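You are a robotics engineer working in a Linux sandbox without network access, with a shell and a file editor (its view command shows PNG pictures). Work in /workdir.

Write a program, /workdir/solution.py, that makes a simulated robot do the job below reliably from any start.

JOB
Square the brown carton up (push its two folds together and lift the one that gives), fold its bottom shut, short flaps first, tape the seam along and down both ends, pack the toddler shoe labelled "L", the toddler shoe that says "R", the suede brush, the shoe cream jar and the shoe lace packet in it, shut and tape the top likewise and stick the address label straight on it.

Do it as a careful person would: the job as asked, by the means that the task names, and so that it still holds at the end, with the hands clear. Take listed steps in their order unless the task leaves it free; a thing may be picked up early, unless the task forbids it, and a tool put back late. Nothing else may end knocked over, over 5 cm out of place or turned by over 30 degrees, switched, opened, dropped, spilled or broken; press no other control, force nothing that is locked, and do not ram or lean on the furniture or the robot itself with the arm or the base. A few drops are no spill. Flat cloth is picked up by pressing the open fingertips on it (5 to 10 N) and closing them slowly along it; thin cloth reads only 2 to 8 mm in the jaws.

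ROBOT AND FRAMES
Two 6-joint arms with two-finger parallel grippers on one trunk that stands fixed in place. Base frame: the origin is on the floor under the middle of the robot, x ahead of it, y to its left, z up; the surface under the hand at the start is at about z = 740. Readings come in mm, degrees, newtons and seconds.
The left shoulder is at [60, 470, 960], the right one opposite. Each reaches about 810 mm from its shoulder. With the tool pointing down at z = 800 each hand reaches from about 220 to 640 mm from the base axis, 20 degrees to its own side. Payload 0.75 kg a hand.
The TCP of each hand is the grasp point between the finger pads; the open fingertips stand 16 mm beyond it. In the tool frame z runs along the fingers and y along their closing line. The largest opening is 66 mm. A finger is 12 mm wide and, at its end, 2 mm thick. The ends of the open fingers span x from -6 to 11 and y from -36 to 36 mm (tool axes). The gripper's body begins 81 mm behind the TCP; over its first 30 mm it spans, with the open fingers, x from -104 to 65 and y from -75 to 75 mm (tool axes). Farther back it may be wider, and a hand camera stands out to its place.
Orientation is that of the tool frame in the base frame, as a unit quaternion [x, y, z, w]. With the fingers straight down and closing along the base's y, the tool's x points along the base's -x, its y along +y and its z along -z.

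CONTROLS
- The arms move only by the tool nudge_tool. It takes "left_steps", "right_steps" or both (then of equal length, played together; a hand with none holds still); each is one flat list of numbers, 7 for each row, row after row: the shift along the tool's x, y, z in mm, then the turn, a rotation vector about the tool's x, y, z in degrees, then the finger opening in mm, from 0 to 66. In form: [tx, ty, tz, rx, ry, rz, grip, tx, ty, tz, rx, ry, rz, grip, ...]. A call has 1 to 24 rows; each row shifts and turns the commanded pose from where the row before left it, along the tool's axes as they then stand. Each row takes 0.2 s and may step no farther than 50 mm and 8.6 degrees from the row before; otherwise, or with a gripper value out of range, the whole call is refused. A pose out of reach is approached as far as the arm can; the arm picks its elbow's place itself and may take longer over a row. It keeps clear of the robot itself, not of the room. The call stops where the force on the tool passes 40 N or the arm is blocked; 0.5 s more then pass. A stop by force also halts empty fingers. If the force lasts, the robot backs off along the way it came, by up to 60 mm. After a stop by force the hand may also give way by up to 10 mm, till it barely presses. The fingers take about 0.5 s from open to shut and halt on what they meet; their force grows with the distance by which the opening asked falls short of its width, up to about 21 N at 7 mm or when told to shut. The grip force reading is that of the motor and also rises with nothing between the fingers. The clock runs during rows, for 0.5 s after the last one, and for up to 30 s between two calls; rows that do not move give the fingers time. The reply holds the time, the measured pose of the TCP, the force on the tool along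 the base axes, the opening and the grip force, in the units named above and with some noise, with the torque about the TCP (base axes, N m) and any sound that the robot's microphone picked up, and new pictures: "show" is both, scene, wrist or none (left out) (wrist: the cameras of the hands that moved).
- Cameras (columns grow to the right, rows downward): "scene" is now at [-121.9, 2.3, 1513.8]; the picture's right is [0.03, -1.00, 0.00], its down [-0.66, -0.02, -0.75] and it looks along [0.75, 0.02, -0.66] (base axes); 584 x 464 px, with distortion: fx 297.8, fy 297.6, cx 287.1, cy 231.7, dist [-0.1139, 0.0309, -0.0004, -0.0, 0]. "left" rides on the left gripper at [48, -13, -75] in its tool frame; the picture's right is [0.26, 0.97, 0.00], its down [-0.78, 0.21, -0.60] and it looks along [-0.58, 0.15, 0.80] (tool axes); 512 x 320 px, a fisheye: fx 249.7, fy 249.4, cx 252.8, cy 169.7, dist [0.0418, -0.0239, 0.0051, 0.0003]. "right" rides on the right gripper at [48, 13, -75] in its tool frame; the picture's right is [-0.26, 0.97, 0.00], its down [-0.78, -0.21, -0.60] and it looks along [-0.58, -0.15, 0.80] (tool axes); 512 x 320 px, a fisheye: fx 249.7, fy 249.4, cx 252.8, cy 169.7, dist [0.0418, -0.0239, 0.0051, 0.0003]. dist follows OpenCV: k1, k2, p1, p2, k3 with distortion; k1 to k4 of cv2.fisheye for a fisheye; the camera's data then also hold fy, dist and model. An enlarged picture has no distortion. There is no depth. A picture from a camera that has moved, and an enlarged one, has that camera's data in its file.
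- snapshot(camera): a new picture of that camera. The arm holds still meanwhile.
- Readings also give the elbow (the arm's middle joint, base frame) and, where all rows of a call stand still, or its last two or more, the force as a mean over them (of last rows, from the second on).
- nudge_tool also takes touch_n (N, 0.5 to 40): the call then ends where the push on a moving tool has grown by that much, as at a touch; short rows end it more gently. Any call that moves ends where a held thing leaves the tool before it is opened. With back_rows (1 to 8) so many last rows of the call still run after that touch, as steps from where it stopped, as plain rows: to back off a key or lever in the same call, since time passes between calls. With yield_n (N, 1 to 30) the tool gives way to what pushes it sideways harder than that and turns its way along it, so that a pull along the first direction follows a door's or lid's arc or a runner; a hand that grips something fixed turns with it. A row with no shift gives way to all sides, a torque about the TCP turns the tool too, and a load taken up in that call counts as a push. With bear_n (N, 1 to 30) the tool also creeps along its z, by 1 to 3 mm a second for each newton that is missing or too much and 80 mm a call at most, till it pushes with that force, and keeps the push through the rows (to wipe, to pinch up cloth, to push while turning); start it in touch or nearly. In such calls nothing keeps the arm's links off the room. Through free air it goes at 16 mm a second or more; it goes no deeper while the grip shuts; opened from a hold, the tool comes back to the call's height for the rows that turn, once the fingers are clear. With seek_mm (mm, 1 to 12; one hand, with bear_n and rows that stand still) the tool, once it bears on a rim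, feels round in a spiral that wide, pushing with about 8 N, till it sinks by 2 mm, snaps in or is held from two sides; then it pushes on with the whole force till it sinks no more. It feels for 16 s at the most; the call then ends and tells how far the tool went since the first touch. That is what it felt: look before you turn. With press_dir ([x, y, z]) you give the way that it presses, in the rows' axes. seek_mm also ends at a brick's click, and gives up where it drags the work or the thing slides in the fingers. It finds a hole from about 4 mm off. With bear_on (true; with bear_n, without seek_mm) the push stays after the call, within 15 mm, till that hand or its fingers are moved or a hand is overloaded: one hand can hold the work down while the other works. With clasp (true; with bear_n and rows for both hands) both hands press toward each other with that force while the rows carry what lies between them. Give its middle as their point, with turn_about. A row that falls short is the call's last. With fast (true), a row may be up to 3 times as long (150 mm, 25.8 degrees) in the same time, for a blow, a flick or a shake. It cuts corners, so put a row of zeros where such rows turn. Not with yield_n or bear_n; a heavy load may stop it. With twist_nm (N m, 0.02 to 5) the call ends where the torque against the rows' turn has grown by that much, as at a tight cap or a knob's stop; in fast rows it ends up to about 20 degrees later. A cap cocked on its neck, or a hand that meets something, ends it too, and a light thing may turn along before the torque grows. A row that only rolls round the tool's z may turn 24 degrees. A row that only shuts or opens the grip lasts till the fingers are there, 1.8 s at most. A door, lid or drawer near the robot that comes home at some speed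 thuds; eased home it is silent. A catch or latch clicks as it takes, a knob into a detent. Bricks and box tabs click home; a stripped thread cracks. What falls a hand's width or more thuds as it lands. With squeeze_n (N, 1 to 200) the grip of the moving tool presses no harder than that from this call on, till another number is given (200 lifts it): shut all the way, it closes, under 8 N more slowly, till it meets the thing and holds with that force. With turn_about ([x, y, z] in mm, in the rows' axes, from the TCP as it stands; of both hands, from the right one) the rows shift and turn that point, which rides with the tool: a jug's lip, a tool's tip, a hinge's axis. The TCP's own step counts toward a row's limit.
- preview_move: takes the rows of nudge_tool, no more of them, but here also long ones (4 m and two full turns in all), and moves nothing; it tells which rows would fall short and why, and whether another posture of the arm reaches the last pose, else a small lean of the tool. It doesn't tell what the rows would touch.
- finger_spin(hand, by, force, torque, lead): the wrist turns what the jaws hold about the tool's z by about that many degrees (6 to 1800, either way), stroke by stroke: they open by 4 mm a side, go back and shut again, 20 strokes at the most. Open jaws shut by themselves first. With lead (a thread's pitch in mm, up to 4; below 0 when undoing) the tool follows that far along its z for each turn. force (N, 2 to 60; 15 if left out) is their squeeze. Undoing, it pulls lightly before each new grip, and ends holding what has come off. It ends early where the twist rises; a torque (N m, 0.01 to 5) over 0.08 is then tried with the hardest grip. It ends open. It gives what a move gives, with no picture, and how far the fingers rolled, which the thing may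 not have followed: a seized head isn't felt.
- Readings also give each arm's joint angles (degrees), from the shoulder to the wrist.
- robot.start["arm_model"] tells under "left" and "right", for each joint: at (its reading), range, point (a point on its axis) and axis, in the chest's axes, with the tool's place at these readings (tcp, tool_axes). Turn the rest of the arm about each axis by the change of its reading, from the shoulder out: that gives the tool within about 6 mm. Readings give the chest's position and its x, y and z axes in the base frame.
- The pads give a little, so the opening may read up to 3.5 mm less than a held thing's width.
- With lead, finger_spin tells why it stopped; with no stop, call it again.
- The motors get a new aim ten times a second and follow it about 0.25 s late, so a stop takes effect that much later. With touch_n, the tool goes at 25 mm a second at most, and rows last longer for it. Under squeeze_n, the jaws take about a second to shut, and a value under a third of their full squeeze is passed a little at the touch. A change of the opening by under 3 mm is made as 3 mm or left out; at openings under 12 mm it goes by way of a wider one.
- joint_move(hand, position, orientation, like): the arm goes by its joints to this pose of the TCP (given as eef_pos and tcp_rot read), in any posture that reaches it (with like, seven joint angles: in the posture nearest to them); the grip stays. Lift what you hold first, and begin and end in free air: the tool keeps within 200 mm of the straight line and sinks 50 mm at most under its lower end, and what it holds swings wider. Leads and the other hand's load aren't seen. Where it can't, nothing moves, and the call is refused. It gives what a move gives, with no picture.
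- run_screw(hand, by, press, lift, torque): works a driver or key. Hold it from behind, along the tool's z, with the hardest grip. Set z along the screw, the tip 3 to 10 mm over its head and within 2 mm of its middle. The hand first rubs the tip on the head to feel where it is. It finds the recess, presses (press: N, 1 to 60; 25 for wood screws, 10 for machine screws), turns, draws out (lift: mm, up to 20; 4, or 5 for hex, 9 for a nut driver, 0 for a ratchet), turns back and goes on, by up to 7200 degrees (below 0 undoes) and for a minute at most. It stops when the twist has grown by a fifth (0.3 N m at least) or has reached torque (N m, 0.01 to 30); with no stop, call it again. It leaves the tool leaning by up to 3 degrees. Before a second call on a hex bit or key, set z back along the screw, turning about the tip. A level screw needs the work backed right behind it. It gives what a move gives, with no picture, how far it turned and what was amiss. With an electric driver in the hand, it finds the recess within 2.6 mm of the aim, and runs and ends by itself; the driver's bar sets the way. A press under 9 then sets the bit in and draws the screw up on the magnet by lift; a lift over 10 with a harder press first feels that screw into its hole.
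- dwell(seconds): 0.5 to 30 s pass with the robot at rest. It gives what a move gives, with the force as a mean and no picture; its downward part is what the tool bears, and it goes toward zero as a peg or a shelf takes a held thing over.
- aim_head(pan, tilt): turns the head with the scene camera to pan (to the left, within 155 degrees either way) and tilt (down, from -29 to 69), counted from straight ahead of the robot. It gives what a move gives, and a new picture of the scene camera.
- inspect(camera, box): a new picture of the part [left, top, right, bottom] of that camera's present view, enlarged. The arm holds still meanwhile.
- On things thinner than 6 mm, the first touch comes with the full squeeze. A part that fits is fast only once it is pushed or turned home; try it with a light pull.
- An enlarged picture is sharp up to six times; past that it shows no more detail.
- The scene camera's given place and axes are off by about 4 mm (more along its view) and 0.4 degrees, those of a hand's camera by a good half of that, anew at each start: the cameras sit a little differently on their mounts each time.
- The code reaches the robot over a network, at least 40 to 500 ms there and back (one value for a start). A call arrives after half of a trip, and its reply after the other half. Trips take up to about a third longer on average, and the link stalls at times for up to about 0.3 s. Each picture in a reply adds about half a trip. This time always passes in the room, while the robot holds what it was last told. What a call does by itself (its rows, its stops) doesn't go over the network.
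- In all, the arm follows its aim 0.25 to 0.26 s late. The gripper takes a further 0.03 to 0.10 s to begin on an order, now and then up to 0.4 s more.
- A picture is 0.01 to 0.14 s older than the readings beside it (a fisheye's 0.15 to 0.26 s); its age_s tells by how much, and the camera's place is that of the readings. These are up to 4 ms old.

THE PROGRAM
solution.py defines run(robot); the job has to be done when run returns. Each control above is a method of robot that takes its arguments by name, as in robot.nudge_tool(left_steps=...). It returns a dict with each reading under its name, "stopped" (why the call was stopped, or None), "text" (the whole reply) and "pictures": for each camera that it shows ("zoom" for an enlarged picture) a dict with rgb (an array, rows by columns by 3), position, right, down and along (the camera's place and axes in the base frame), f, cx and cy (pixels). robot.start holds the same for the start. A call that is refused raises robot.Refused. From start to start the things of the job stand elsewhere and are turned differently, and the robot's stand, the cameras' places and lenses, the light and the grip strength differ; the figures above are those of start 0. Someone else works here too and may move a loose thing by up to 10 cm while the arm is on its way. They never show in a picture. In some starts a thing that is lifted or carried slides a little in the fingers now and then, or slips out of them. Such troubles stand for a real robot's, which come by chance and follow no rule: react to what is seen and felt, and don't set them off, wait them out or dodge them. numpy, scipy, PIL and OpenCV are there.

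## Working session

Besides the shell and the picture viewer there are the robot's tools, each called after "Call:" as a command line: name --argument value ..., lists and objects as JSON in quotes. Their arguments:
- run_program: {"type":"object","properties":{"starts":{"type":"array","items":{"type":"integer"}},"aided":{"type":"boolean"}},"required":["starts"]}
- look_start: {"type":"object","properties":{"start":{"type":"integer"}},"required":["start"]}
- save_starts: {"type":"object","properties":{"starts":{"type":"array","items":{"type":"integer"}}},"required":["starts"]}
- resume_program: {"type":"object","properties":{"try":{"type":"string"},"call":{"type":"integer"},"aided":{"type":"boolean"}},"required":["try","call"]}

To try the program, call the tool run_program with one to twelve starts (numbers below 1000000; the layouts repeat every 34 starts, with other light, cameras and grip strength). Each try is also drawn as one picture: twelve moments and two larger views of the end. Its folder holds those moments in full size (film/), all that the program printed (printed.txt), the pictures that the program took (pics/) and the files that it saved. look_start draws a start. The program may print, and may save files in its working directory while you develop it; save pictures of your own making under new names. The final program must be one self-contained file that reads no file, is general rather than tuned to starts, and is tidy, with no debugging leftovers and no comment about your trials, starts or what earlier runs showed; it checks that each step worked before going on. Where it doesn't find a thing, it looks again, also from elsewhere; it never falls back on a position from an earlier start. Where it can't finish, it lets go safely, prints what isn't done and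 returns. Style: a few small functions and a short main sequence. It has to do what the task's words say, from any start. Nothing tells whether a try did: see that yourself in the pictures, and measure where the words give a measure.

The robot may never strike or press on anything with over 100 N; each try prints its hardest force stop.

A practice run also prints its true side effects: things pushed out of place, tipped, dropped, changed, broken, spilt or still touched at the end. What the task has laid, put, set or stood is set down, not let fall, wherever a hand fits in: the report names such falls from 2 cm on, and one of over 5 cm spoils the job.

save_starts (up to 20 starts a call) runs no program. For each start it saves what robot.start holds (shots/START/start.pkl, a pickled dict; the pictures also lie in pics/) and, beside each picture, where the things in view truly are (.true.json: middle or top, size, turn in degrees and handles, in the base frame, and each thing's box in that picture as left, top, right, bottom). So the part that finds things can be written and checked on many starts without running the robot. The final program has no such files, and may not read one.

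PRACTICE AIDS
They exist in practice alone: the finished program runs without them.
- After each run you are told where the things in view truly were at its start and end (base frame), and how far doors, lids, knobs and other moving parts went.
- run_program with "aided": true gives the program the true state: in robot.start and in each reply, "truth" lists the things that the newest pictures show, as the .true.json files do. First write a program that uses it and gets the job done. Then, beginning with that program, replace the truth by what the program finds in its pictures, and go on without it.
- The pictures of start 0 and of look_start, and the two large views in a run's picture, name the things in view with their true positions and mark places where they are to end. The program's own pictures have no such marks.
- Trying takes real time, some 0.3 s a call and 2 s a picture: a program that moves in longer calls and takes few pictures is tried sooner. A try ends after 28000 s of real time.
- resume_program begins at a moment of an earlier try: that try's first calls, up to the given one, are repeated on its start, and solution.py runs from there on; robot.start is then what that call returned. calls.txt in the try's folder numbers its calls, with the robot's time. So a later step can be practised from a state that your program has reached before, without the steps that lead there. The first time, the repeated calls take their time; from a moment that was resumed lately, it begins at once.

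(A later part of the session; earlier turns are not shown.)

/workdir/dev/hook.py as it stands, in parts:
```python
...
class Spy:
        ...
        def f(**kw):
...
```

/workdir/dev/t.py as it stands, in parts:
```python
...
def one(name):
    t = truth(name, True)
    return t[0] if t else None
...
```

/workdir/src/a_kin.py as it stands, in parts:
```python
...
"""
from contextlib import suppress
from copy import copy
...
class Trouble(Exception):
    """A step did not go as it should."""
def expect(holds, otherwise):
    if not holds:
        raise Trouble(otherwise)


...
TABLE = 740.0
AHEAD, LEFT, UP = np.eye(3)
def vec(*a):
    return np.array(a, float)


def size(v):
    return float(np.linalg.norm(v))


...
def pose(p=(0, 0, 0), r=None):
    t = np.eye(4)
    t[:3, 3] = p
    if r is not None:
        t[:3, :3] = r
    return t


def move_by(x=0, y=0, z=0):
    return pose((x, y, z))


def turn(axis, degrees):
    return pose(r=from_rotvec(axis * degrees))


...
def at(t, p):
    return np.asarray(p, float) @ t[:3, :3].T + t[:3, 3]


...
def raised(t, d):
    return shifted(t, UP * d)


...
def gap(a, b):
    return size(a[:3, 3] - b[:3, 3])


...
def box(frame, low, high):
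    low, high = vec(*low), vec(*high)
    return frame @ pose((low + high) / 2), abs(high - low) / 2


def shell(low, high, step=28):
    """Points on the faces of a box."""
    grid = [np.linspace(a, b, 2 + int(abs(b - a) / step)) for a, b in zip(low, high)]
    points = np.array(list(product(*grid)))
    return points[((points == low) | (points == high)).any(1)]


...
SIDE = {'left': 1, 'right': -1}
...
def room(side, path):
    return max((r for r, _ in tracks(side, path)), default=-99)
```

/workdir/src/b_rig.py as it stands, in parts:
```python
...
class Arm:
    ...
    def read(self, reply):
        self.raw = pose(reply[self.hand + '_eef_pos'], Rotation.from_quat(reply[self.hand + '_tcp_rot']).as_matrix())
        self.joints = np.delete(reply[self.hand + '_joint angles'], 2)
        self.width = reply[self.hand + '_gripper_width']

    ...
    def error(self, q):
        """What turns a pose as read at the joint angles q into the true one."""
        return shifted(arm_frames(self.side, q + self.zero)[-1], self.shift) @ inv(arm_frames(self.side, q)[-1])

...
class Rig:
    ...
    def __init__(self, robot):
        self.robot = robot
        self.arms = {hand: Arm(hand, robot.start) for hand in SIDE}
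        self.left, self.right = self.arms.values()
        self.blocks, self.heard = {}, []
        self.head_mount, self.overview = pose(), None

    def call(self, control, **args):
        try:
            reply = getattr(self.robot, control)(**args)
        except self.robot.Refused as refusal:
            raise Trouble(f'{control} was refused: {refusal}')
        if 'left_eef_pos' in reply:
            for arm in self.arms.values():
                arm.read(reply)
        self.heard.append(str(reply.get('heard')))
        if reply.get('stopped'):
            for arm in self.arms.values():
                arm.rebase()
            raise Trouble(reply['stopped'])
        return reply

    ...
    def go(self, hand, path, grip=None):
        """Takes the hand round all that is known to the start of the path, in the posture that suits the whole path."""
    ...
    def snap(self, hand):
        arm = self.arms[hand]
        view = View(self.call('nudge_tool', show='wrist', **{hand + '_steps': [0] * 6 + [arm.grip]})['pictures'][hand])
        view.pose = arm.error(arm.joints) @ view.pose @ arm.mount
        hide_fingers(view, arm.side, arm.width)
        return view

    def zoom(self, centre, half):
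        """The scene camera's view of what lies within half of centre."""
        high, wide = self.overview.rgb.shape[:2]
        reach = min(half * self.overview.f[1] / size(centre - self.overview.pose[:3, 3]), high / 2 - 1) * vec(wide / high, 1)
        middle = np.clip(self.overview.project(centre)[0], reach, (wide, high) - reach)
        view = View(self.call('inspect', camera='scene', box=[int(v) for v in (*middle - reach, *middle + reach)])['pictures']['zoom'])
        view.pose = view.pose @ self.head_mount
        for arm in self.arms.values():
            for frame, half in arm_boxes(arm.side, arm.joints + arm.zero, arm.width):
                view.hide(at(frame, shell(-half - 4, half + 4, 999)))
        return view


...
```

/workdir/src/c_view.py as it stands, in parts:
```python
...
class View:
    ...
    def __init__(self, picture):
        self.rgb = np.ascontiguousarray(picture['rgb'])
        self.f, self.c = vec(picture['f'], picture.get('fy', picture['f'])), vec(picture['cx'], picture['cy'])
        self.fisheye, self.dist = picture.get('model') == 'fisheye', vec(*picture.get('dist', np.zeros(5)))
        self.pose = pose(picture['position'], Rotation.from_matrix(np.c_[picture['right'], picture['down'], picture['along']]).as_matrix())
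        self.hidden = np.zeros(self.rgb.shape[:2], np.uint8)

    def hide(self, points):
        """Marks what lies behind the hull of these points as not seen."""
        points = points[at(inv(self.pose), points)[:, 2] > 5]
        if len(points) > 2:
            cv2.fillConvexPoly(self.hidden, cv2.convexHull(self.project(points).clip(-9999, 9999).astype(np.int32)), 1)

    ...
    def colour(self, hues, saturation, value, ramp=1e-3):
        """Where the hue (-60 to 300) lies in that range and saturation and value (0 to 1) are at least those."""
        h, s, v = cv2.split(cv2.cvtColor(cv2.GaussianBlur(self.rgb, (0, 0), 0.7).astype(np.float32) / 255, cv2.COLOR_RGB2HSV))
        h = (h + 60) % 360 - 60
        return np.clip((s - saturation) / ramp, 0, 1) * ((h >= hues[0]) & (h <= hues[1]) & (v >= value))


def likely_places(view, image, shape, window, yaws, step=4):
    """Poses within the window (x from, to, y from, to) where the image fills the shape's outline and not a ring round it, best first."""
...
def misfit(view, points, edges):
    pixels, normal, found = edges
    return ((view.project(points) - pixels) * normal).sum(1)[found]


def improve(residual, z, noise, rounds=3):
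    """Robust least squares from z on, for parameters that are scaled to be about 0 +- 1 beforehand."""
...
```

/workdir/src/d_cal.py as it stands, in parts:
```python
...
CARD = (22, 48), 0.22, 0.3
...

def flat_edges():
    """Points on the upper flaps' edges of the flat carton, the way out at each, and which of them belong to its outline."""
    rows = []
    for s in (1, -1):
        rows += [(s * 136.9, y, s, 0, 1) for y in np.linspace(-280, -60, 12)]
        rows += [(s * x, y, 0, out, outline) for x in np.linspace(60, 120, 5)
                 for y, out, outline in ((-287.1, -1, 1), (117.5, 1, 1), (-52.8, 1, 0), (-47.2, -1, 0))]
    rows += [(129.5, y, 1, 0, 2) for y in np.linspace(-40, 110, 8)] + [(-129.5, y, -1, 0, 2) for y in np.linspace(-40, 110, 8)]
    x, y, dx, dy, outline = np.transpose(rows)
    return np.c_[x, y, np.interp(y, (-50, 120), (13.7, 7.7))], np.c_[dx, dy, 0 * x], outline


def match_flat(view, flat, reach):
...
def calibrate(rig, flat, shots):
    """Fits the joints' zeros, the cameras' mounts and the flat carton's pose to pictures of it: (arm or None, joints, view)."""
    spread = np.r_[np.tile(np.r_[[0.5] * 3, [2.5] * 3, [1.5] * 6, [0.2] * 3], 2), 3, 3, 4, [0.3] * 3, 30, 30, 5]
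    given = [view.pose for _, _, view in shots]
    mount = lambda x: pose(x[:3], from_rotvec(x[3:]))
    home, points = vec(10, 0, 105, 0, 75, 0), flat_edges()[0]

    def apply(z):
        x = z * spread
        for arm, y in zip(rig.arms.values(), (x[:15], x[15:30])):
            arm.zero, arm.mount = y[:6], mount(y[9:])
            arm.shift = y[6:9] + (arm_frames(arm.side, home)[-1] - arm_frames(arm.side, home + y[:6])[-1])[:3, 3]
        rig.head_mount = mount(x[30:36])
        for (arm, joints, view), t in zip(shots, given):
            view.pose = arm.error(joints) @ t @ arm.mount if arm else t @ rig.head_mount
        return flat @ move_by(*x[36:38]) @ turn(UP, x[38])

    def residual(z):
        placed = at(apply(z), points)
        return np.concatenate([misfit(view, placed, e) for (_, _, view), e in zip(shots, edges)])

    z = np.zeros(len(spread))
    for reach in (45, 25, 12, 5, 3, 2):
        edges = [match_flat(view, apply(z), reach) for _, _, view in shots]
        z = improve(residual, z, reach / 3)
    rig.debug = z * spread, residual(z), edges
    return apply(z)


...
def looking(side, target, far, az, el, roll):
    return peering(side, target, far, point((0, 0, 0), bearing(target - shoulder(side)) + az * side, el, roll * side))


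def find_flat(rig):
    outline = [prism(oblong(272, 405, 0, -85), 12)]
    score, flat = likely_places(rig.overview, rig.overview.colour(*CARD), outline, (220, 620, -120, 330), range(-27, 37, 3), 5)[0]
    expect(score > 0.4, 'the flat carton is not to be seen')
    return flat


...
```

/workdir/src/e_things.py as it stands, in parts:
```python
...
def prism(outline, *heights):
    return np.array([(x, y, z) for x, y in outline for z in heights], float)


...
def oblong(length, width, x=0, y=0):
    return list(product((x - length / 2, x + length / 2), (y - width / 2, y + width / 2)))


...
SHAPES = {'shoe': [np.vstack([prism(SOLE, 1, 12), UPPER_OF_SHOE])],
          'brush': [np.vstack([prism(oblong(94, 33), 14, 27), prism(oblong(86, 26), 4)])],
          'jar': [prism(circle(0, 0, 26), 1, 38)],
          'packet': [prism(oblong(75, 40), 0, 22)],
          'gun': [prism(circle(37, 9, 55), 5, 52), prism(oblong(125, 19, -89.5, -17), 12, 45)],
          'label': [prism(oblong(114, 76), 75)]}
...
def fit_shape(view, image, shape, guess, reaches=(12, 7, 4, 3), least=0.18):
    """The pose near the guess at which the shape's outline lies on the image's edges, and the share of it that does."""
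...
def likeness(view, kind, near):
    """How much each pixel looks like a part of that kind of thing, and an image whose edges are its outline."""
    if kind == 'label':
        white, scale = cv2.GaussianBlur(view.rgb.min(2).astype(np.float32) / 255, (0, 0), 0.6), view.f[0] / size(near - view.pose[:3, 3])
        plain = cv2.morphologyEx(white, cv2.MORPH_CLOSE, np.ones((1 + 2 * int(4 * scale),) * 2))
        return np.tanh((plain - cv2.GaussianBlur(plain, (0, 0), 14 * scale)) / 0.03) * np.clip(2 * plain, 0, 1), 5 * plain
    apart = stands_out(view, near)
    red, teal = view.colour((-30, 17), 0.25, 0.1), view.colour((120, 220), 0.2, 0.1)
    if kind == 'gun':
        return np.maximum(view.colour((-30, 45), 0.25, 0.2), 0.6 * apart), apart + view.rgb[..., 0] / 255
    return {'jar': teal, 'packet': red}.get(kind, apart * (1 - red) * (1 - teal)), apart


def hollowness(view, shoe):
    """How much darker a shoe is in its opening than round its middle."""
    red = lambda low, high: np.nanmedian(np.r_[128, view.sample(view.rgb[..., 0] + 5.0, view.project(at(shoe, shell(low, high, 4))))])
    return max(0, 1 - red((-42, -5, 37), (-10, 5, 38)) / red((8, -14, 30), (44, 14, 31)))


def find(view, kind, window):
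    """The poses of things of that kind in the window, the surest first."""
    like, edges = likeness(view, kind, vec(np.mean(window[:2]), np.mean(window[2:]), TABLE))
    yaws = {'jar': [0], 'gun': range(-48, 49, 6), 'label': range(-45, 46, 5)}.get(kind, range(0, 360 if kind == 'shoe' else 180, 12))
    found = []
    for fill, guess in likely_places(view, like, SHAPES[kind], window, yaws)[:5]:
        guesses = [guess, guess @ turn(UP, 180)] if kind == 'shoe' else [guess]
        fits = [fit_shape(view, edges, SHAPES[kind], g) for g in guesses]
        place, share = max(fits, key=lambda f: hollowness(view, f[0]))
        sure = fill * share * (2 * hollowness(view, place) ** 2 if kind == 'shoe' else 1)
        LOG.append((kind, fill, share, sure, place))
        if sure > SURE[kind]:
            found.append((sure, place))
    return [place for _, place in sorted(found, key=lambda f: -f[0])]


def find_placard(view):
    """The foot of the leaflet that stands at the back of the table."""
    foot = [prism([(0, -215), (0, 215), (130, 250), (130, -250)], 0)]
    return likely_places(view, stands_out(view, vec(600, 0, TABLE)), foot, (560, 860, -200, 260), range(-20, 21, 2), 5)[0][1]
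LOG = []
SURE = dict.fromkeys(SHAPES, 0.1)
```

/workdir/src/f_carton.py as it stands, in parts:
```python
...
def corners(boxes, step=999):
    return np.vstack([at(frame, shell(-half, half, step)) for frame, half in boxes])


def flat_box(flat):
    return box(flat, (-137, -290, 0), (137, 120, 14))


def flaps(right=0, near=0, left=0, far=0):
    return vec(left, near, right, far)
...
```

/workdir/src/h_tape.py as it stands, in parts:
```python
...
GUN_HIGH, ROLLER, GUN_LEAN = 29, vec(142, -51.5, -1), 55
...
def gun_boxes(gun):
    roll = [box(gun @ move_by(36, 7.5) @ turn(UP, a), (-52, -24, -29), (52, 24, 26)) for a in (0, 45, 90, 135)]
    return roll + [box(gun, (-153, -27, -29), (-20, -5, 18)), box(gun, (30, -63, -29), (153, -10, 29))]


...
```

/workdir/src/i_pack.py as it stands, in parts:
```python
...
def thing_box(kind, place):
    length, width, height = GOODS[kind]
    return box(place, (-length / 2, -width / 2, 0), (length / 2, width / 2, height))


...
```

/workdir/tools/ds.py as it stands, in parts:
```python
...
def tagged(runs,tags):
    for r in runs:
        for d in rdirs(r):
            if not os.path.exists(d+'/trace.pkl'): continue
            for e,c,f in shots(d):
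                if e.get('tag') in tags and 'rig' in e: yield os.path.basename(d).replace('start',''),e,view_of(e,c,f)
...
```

View /workdir/v/a.png

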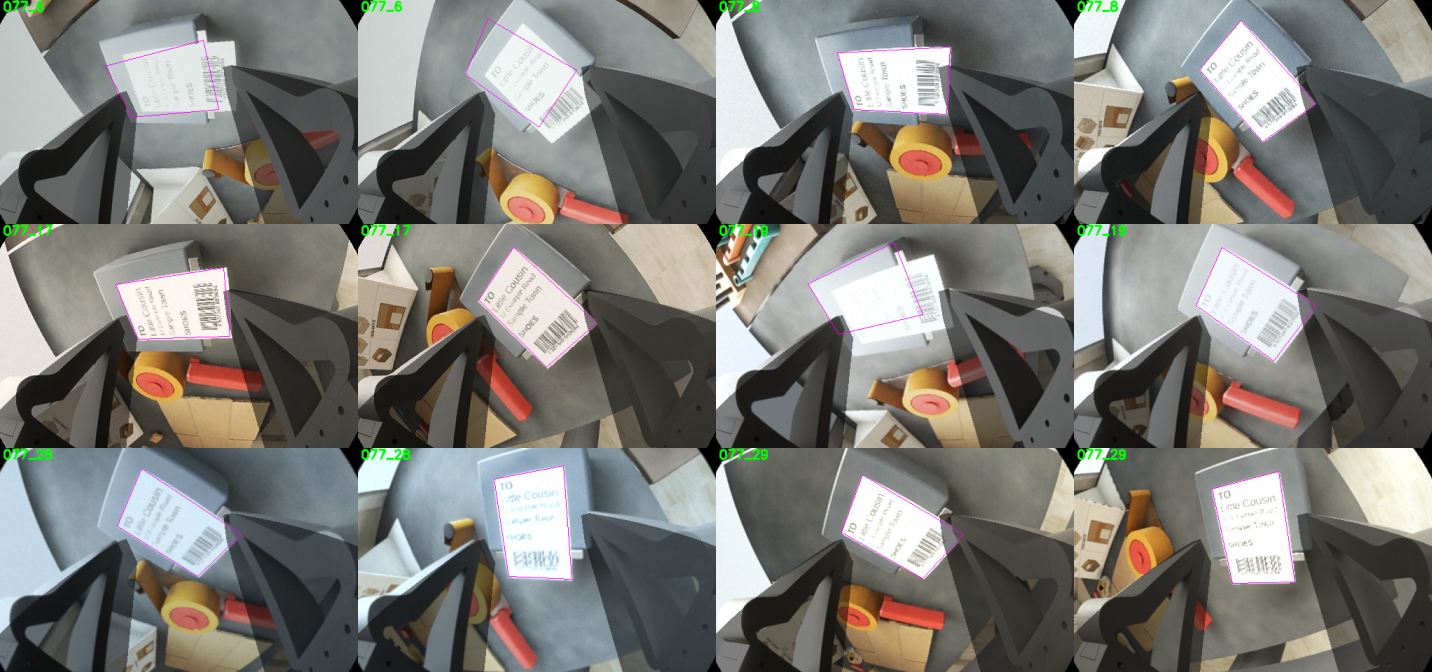

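```bash
cd /workdir && cat > /tmp/a.py <<'E'
exec(open('/workdir/tools/ds.py').read())
np.set_printoptions(precision=2)
ALL=list(tagged([77],['label','zoom label','right side'])); T={n:e['guess'] for n,e,v in ALL if e['tag']=='label'}
def mk(mode):
    def lk(view,kind,near):
        white, scale = cv2.GaussianBlur(view.rgb.min(2).astype(np.float32) / 255, (0, 0), 0.6), view.f[0] / size(near - view.pose[:3, 3])
        plain = cv2.morphologyEx(white, cv2.MORPH_CLOSE, np.ones((1 + 2 * int(4 * scale),) * 2))
        a=np.tanh((plain - cv2.GaussianBlur(plain, (0, 0), 14 * scale)) / 0.03) * np.clip(2 * plain, 0, 1)
        top=cv2.dilate(plain,np.ones((1+2*int(22*scale),)*2))
        b=np.clip(1-(top-plain)/0.07,0,1)*np.clip(2*plain,0,1)
        ink=np.tanh(cv2.GaussianBlur(plain-white,(0,0),4*scale)/0.04)*np.clip(3*plain-1,0,1)
        return [a,b,(a+ink*2)/2,(a+b)/2+ink/2,b+ink/2,(a+ink*2)/1.5][mode], 5*plain
    return lk
for mode in range(6):
    likeness=mk(mode); R={}
    for name,e,v in ALL:
        t=T[name]; x,y=t[:2,3]; LOG.clear(); find(v,'label',(x-120,x+120,y-120,y+120) if e['tag']!='right side' else (300,700,-650,-100)); best=max(LOG,key=lambda l:l[3]); p=best[4]
        d=size((p-t)[:2,3]); R.setdefault(e['tag'],[]).append((d,best[3],max([l[3] for l in LOG if size((l[4]-t)[:2,3])>12],default=0)))
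    print(mode,{k:([int(d) for d,_,_ in r if d>7],'min true %.2f'%min(s for d,s,_ in r if d<=7),'max false %.2f'%max(f for _,_,f in r)) for k,r in R.items()})
E
python3 /tmp/a.py
```

```text
0 {'right side': ([34, 283, 32, 45], 'min true 0.62', 'max false 0.51'), 'label': ([18, 27, 37], 'min true 0.58', 'max false 0.21'), 'zoom label': ([34], 'min true 0.72', 'max false 0.44')}
1 {'right side': ([], 'min true 0.44', 'max false 0.13'), 'label': ([], 'min true 0.40', 'max false 0.08'), 'zoom label': ([], 'min true 0.43', 'max false 0.12')}
2 {'right side': ([34, 283, 319, 45], 'min true 0.44', 'max false 0.25'), 'label': ([], 'min true 0.29', 'max false 0.13'), 'zoom label': ([16], 'min true 0.66', 'max false 0.26')}
3 {'right side': ([], 'min true 0.52', 'max false 0.32'), 'label': ([], 'min true 0.54', 'max false 0.14'), 'zoom label': ([], 'min true 0.67', 'max false 0.33')}
4 {'right side': ([], 'min true 0.64', 'max false 0.12'), 'label': ([], 'min true 0.57', 'max false 0.10'), 'zoom label': ([], 'min true 0.74', 'max false 0.15')}
5 {'right side': ([34, 283, 319, 45], 'min true 0.58', 'max false 0.34'), 'label': ([], 'min true 0.40', 'max false 0.18'), 'zoom label': ([16], 'min true 0.88', 'max false 0.35')}
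```

```bash
cd /workdir && grep -h "heard" runs/07[3-6]_*/log.txt | cut -c1-330 | tail -8; cat tools/c8.py; cat tools/dry3.py
```

```text
   heard ['None', 'snap, rip, rip, rip', 'snap, rip, rip rip', 'None None', 'None None']
   heard ['None', 'snap, rip, rip, rip', 'rip, rip, rip, rip None', 'None rip', 'None snap']
   heard ['/21.8', 'rip/23.4', '/23.6', 'rip/24.5', '/24.5', '/24.5', 'rip/24.5', '/21.8', 'rip, rip/21.8', 'rip, rip, rip/21.8', ' /21.8', 'rip/21.9', '/21.9', '/21.9', '/21.9', '/22.0', '/22.0', '/22.0', 'snap/22.0']
exec(open('/workdir/tools/ds.py').read())
NEXT={'held':'left short','held2':'both shorts','stood':'sunk','sunk':'right long','right long':'shut','packed':'sunk'}
PREV={'left short':'held','both shorts':'held2','sunk':'stood','right long':'sunk','shut':'right long','taped':'loose'}; EXPECT['loose']=(flaps(47,85,47,85),None)
rng=np.random.default_rng(int(os.environ.get('SEED',0))); E=[]; bad=[]; R=int(os.environ.get('R',40)); M={}
for n,e,v in tagged(map(int,sys.argv[1].split(',')),sys.argv[2].split(',') if len(sys.argv)>2 else [t for t in EXPECT if t!='packing']):
    st=true_state(e); tag=e['tag']
    if not st: continue
    P,A,sh,up,lo=st
    if sh<-20: continue
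    G=P@move_by(*rng.uniform(-.7,.7,2)*R)@turn(UP,rng.uniform(-1,1)*R/5); t0=time.time()
    fit=lambda t:Carton(G,A,EXPECT['packed' if t=='stood' and A[2,3]<60 else t][0],lo).find(v,R)
    c=fit(tag); d=inv(P)@c.place; err=np.r_[d[:2,3],yaw_of(d),c.shear-sh,c.upper-up]; E.append(np.r_[err,c.agreement,time.time()-t0])
    for D in (PREV,NEXT):
        if tag in D and not os.environ.get('FAST'): M.setdefault((tag,D[tag]),[]).append(round(100*(c.agreement-fit(D[tag]).agreement)))
    if np.nanmax(abs(err[:4])/(6,6,1.5,1.5))>1 or c.agreement<.55:
        print(n,tag,int(A[2,3]),err,'%.2f'%c.agreement); im=v.rgb.copy()
        for p in v.project(free_edges(v,c.boxes(),12)[0]): cv2.circle(im,(int(p[0]*16),int(p[1]*16)),24,(0,255,0),-1,shift=4)
        bad.append(text(im,n+tag))
for k in M: print(k,M[k])
E=np.array(E); np.set_printoptions(precision=2); print(len(E),'mean',np.nanmean(E,0),'\nstd',np.nanstd(E,0),'min share',E[:,8].min())
if bad: save(tile(bad[:8],4,.65))
"""dry3.py starts: kinematic dry run of the staged dev program with ideal perception; reports reach, clearance and time"""
exec(open('/workdir/tools/dry2.py').read().split("if __name__")[0])
exec(open('/workdir/tools/w.py').read().split("if __name__=='__main__':\n  for s in map")[0].split('\n',1)[1])
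for st in map(int,sys.argv[1:] or range(34)):
    ns={}; exec(compile(open('/workdir/solution.py').read().replace('if apart() > flat_span','if 0 and flat_span'),'sol','exec'),ns); os.chdir(tempfile.mkdtemp())
    rig0,F,Gn,A,I=fake_rig(st); fake=Fake(pickle.load(open(f'/workdir/shots/{st}/start.pkl','rb')),[])
    goods=[[k.strip('2'),p] for k,p in I.items()]; worst={}
    def true_things(g):
        g.goods=[tuple(x) for x in goods]; g.blocks['goods']=[thing_box(*x) for x in goods]; g.gun=raised(Gn,29); g.label=raised(A,75)
        for k in ('gun','feeder'): g.blocks[k]=rig0.blocks[k]
    def survey_flat(g,f): g.debug=(0,np.ones(3)); return F
    def rake(g,kind,place,r=ns['rake']):
        r(g,kind,place); d=place[:3,3]-shoulder(1); d[2]=0
        for x in goods:
            if x[1] is place: x[1]=shifted(place,-d/size(d)*85)
    def pick(g,kind,hand,r=ns['pick']):
        goods.remove(min(goods,key=lambda x:gap(x[1],hand))) if 0 else goods.pop(int(np.argmin([gap(x[1],hand) for x in goods]))); return r(g,kind,hand)
    def shift_gun(g,a,b,r=ns['shift_gun']):
        global Gn
        r(g,a,b); Gn=raised(b,-29)
    ns.update(shift_gun=shift_gun,true_things=true_things,survey_flat=survey_flat,find_flat=lambda g:F,true_flat=lambda g,f,*a:f,true_work=lambda g,w,t:w,find_placard=lambda v:rig0.blocks['placard'][0][0]@move_by(-75,0,-150),far_look=lambda *a:0,
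              expect=lambda *a:0,rake=rake,pick=pick,say=lambda *a:0,mark=lambda n:worst.__setitem__(n,'t%d'%fake.r['time_s']))
    import traceback
    def each():
        g=ns['G']; fr=[f.name for f in traceback.extract_stack() if f.filename=='sol']; where=[n for n in fr if n not in ('run','dev_main','move','call','f','settle','jaws','shut','taping','roll','snap') and not n.startswith('st_')][:1]
        for h,side in SIDE.items():
            q=np.delete(fake.r[h+'_joint angles'],2); w=fake.r[h+'_gripper_width']; P=at(fake.T[h],hand_points(float(round(w)))); o='left' if side<0 else 'right'
            m={'q3':q[2]-42,'lim':joint_room(q)-3,'stand':distance(P,[STAND])-3,'arm':distance(P,arm_boxes(-side,np.delete(fake.r[o+'_joint angles'],2),fake.r[o+'_gripper_width'])[2:])-3}
            for k,v in m.items():
                key=(*where,h[0],k)
                if v<worst.get(key,0): worst[key]=v
    fake.each=each
    ns['run'](fake)
    L=open('log.txt').read().split('\n')
    print(st,*['%s:%d'%('/'.join(k),v) for k,v in worst.items() if not isinstance(v,str)],[v for v in worst.values() if isinstance(v,str)][-1],*[l[:200] for l in L if 'FAIL' in l or 'rake' in l or len(sys.argv)==2],sep='\n' if len(sys.argv)==2 else ' ',flush=True)
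```

```bash
cd /workdir && cp -r src /tmp/src_before_main && python3 - <<'E'
import re
def sub(p,a,b,n=1):
    s=open(p).read(); assert a in s,(p,a); open(p,'w').write(s.replace(a,b) if n==0 else s.replace(a,b,n))
def between(p,a,b,new):
    s=open(p).read(); i=s.index(a); j=s.index(b,i) if b else len(s); open(p,'w').write(s[:i]+new+s[j:])

sub('src/a_kin.py','from contextlib import suppress','from contextlib import contextmanager, suppress')
# ---- rig
sub('src/b_rig.py',"""        self.blocks, self.heard = {}, []
        self.head_mount, self.overview = pose(), None
""","""        self.head_mount, self.overview, self.heard = pose(), None, ''
        self.blocks, self.places, self.packed = {}, {}, []
        self.carton = self.gun_home = None

    @contextmanager
    def without(self, name):
        \"\"\"Leaves that thing out of what is in the way.\"\"\"
        kept = self.blocks.pop(name, [])
        try:
            yield
        finally:
            self.blocks.setdefault(name, kept)
""")
sub('src/b_rig.py',"        self.heard.append(str(reply.get('heard')))\n","        self.heard += str(reply.get('heard') or '')\n")
sub('src/b_rig.py',"view.pose = arm.error(arm.joints) @ view.pose @ arm.mount","view.pose = arm.error(arm.joints) @ view.given @ arm.mount")
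sub('src/b_rig.py',"view.pose = view.pose @ self.head_mount","view.pose = view.given @ self.head_mount")
sub('src/c_view.py',"""        self.pose = pose(picture['position'], Rotation.from_matrix(np.c_[picture['right'], picture['down'], picture['along']]).as_matrix())
""","""        axes = Rotation.from_matrix(np.c_[picture['right'], picture['down'], picture['along']]).as_matrix()
        self.pose = self.given = pose(picture['position'], axes)
""")
# ---- calibration
sub('src/d_cal.py',"    given = [view.pose for _, _, view in shots]\n","")
sub('src/d_cal.py',"""        for (arm, joints, view), t in zip(shots, given):
            view.pose = arm.error(joints) @ t @ arm.mount if arm else t @ rig.head_mount
""","""        for arm, joints, view in shots:
            view.pose = arm.error(joints) @ view.given @ arm.mount if arm else view.given @ rig.head_mount
""")
sub('src/d_cal.py',"""    rig.debug = z * spread, residual(z), edges
    return apply(z)
""","""    expect(np.median(abs(residual(z))) < 0.8, 'the pictures of the flat carton do not agree')
    return apply(z)
""")
between('src/d_cal.py',"def find_flat(rig):","def survey_flat",'''class Flat:
    """Where the carton lies while it is flat: its frame is the middle of its front wall."""

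    def __init__(self, place):
        self.place = place

    @property
    def frame(self):
        return self.place @ move_by(0, -85, 10)

    def boxes(self):
        return [flat_box(self.place)]

    def find(self, view, reach):
        """Fits it to the view, within reach of where it was, and notes how well it agrees: 1 at best."""
        x, y = self.place[:2, 3]
        outline, window = [prism(oblong(272, 405, 0, -85), 12)], (x - reach, x + reach, y - reach, y + reach)
        self.agreement, guess = likely_places(view, view.colour(*CARD), outline, window, range(-39, 46, 3), 5)[0]
        placed, z = lambda z: guess @ move_by(*z[:2] * 20) @ turn(UP, z[2] * 5), np.zeros(3)
        for reach in (12, 8, 5, 3):
            edges = match_flat(view, placed(z), reach)
            z = improve(lambda z: misfit(view, at(placed(z), flat_edges()[0]), edges), z, reach / 3)
        self.place = placed(z)
        return self


''')
sub('src/d_cal.py',"def flat_edges():",'''def flat_box(flat):
    return box(flat, (-137, -290, 0), (137, 120, 14))


def flat_edges():''')
sub('src/f_carton.py','''def flat_box(flat):
    return box(flat, (-137, -290, 0), (137, 120, 14))


''','')
# ---- things
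sub('src/e_things.py',"""        return np.tanh((plain - cv2.GaussianBlur(plain, (0, 0), 14 * scale)) / 0.03) * np.clip(2 * plain, 0, 1), 5 * plain
""","""        whitest = np.clip(1 - (cv2.dilate(plain, np.ones((1 + 2 * int(22 * scale),) * 2)) - plain) / 0.07, 0, 1)
        ink = np.tanh(cv2.GaussianBlur(plain - white, (0, 0), 4 * scale) / 0.04)
        return whitest * np.clip(2 * plain, 0, 1) + ink * np.clip(3 * plain - 1, 0, 1) / 2, 5 * plain
""")
between('src/e_things.py',"def find(view, kind, window):","def find_placard",'''def find(view, kind, window):
    """What looks like things of that kind in the window, as (sureness, pose), the surest first."""
    like, edges = likeness(view, kind, vec(np.mean(window[:2]), np.mean(window[2:]), TABLE))
    yaws = {'jar': [0], 'gun': range(-60, 49, 6), 'label': range(-45, 46, 5)}.get(kind, range(0, 360 if kind == 'shoe' else 180, 12))
    found = []
    for fill, guess in likely_places(view, like, SHAPES[kind], window, yaws)[:5]:
        fits = [fit_shape(view, edges, SHAPES[kind], guess @ turn(UP, a)) for a in ((0, 180) if kind == 'shoe' else (0,))]
        place, share = max(fits, key=lambda f: hollowness(view, f[0]))
        found.append((fill * share * (2 * hollowness(view, place) ** 2 if kind == 'shoe' else 1), place))
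    found.sort(key=lambda f: -f[0])
    return [f for n, f in enumerate(found) if all(gap(f[1], other) > 45 for _, other in found[:n])]


''')
sub('src/e_things.py',"LOG = []\nSURE = dict.fromkeys(SHAPES, 0.1)\n","")
E
cat > src/f_track.py <<'E'


# ---------------------------------------------------------------- keeping track of what is where

WANTED = {'left': ('shoe', 'other shoe', 'brush', 'packet', 'jar'), 'right': ('gun', 'label')}
AREAS = {'left': (250, 850, 0, 650), 'right': (280, 720, -650, -80)}
LOOKOUTS = (470, 470), (560, 250), (680, 420), (340, 300), (620, 100)
SURE = {'shoe': 0.25, 'brush': 0.38, 'packet': 0.25, 'jar': 0.3, 'gun': 0.13, 'label': 0.35}


def kind_of(name):
    return name.split()[-1]


def note(rig, name, place=None):
    """Keeps where a thing lies; without a place, forgets it."""
    rig.places.pop(name, None), rig.blocks.pop(name, None)
    if place is not None:
        rig.places[name] = place
        rig.blocks[name] = (gun_boxes(raised(place, GUN_HIGH)) if name == 'gun' else
                            [box(place, (-57, -52, 0), (90, 52, 78))] if name == 'label' else [thing_box(kind_of(name), place)])


def sightings(rig, view, kind, window):
    """The poses of things of that kind on the table; what is in the carton or drawn on the leaflet does not count."""
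    view.hide(corners(rig.carton.boxes()))
    view.hide(at(rig.leaflet, shell((10, -205, 10), (60, 205, 290), 999)))
    return [place for sure, place in find(view, kind, window) if sure > SURE[kind]]


def take_stock(rig, view, names, window):
    """Notes each thing seen under the name of the nearest one known."""
    for kind in dict.fromkeys(map(kind_of, names)):
        free = [name for name in names if kind_of(name) == kind]
        for place in sightings(rig, view, kind, window)[:len(free)]:
            name = min(free, key=lambda name: gap(rig.places[name], place) if name in rig.places else 40)
            free.remove(name)
            note(rig, name, place)


def viewpoint(side, target, far):
    """A pose with room to spare from which the hand's camera sees the target."""
    views = (looking(side, target, far, 0, el, roll) for el in (70, 55, 40) for roll in (140, 90, 0))
    return max(views, key=lambda t: min(room(side, [t]), 12))


def look_round(rig, hand):
    """Looks for the things on that side with the scene camera, and for those still missing with the hand's camera."""
    side, window = SIDE[hand], AREAS[hand]
    names = [name for name in WANTED[hand] if name not in rig.packed]
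    missing = lambda: [name for name in names if name not in rig.places]
    take_stock(rig, rig.zoom(vec(np.mean(window[:2]), np.mean(window[2:]), TABLE + 30), 300), names, window)
    for x, y in LOOKOUTS:
        if missing():
            with suppress(Trouble):
                rig.go(hand, [viewpoint(side, vec(x, y * side, TABLE), 340)])
                take_stock(rig, rig.snap(hand), names, window)
    expect(not missing(), f'not to be found: {", ".join(missing())}')


def look_closely(rig, hand, name):
    """The pose of a thing as the hand's camera sees it, which has to be about where it was."""
    was = rig.places[name]
    x, y = was[:2, 3]
    place = min(sightings(rig, rig.snap(hand), kind_of(name), (x - 120, x + 120, y - 120, y + 120)), key=lambda t: gap(t, was), default=None)
    note(rig, name, place)
    expect(place is not None and gap(place, was) < 35, f'the {name} is not where it was')
    return place


def note_carton(rig, carton):
    rig.carton, rig.blocks['carton'] = carton, carton.boxes()
    return carton


def look_at_carton(rig, reach=120):
    carton = copy(rig.carton).find(rig.zoom(rig.carton.frame[:3, 3], 270), reach)
    expect(carton.agreement > 0.4, 'the carton is not to be seen as it should be')
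    return note_carton(rig, carton)


def unmoved(rig):
    """Checks, with the hands on their way, that the carton has stayed where it was."""
    now = copy(rig.carton).find(rig.zoom(rig.carton.frame[:3, 3], 270), 120)
    if now.agreement > 0.5 and gap(now.frame, rig.carton.frame) > 15:
        note_carton(rig, now)
        raise Trouble('the carton has been moved')


def confirm(rig, expected, otherwise):
    """Checks that the carton has gone from its last state to the expected one."""
    view = rig.zoom(expected.frame[:3, 3], 250)
    before = copy(rig.carton).find(view, 60)
    done = expected.find(view, 60).agreement > max(before.agreement - 0.04, 0.4)
    if done or before.agreement > 0.4:
        note_carton(rig, expected if done else before)
    expect(done, otherwise)


def confirm_flaps(rig, upper, otherwise):
    expected = copy(rig.carton)
    expected.upper = upper
    confirm(rig, expected, otherwise)
E
git -C /workdir status >/dev/null 2>&1 || echo nogit
```

```text
nogit
```

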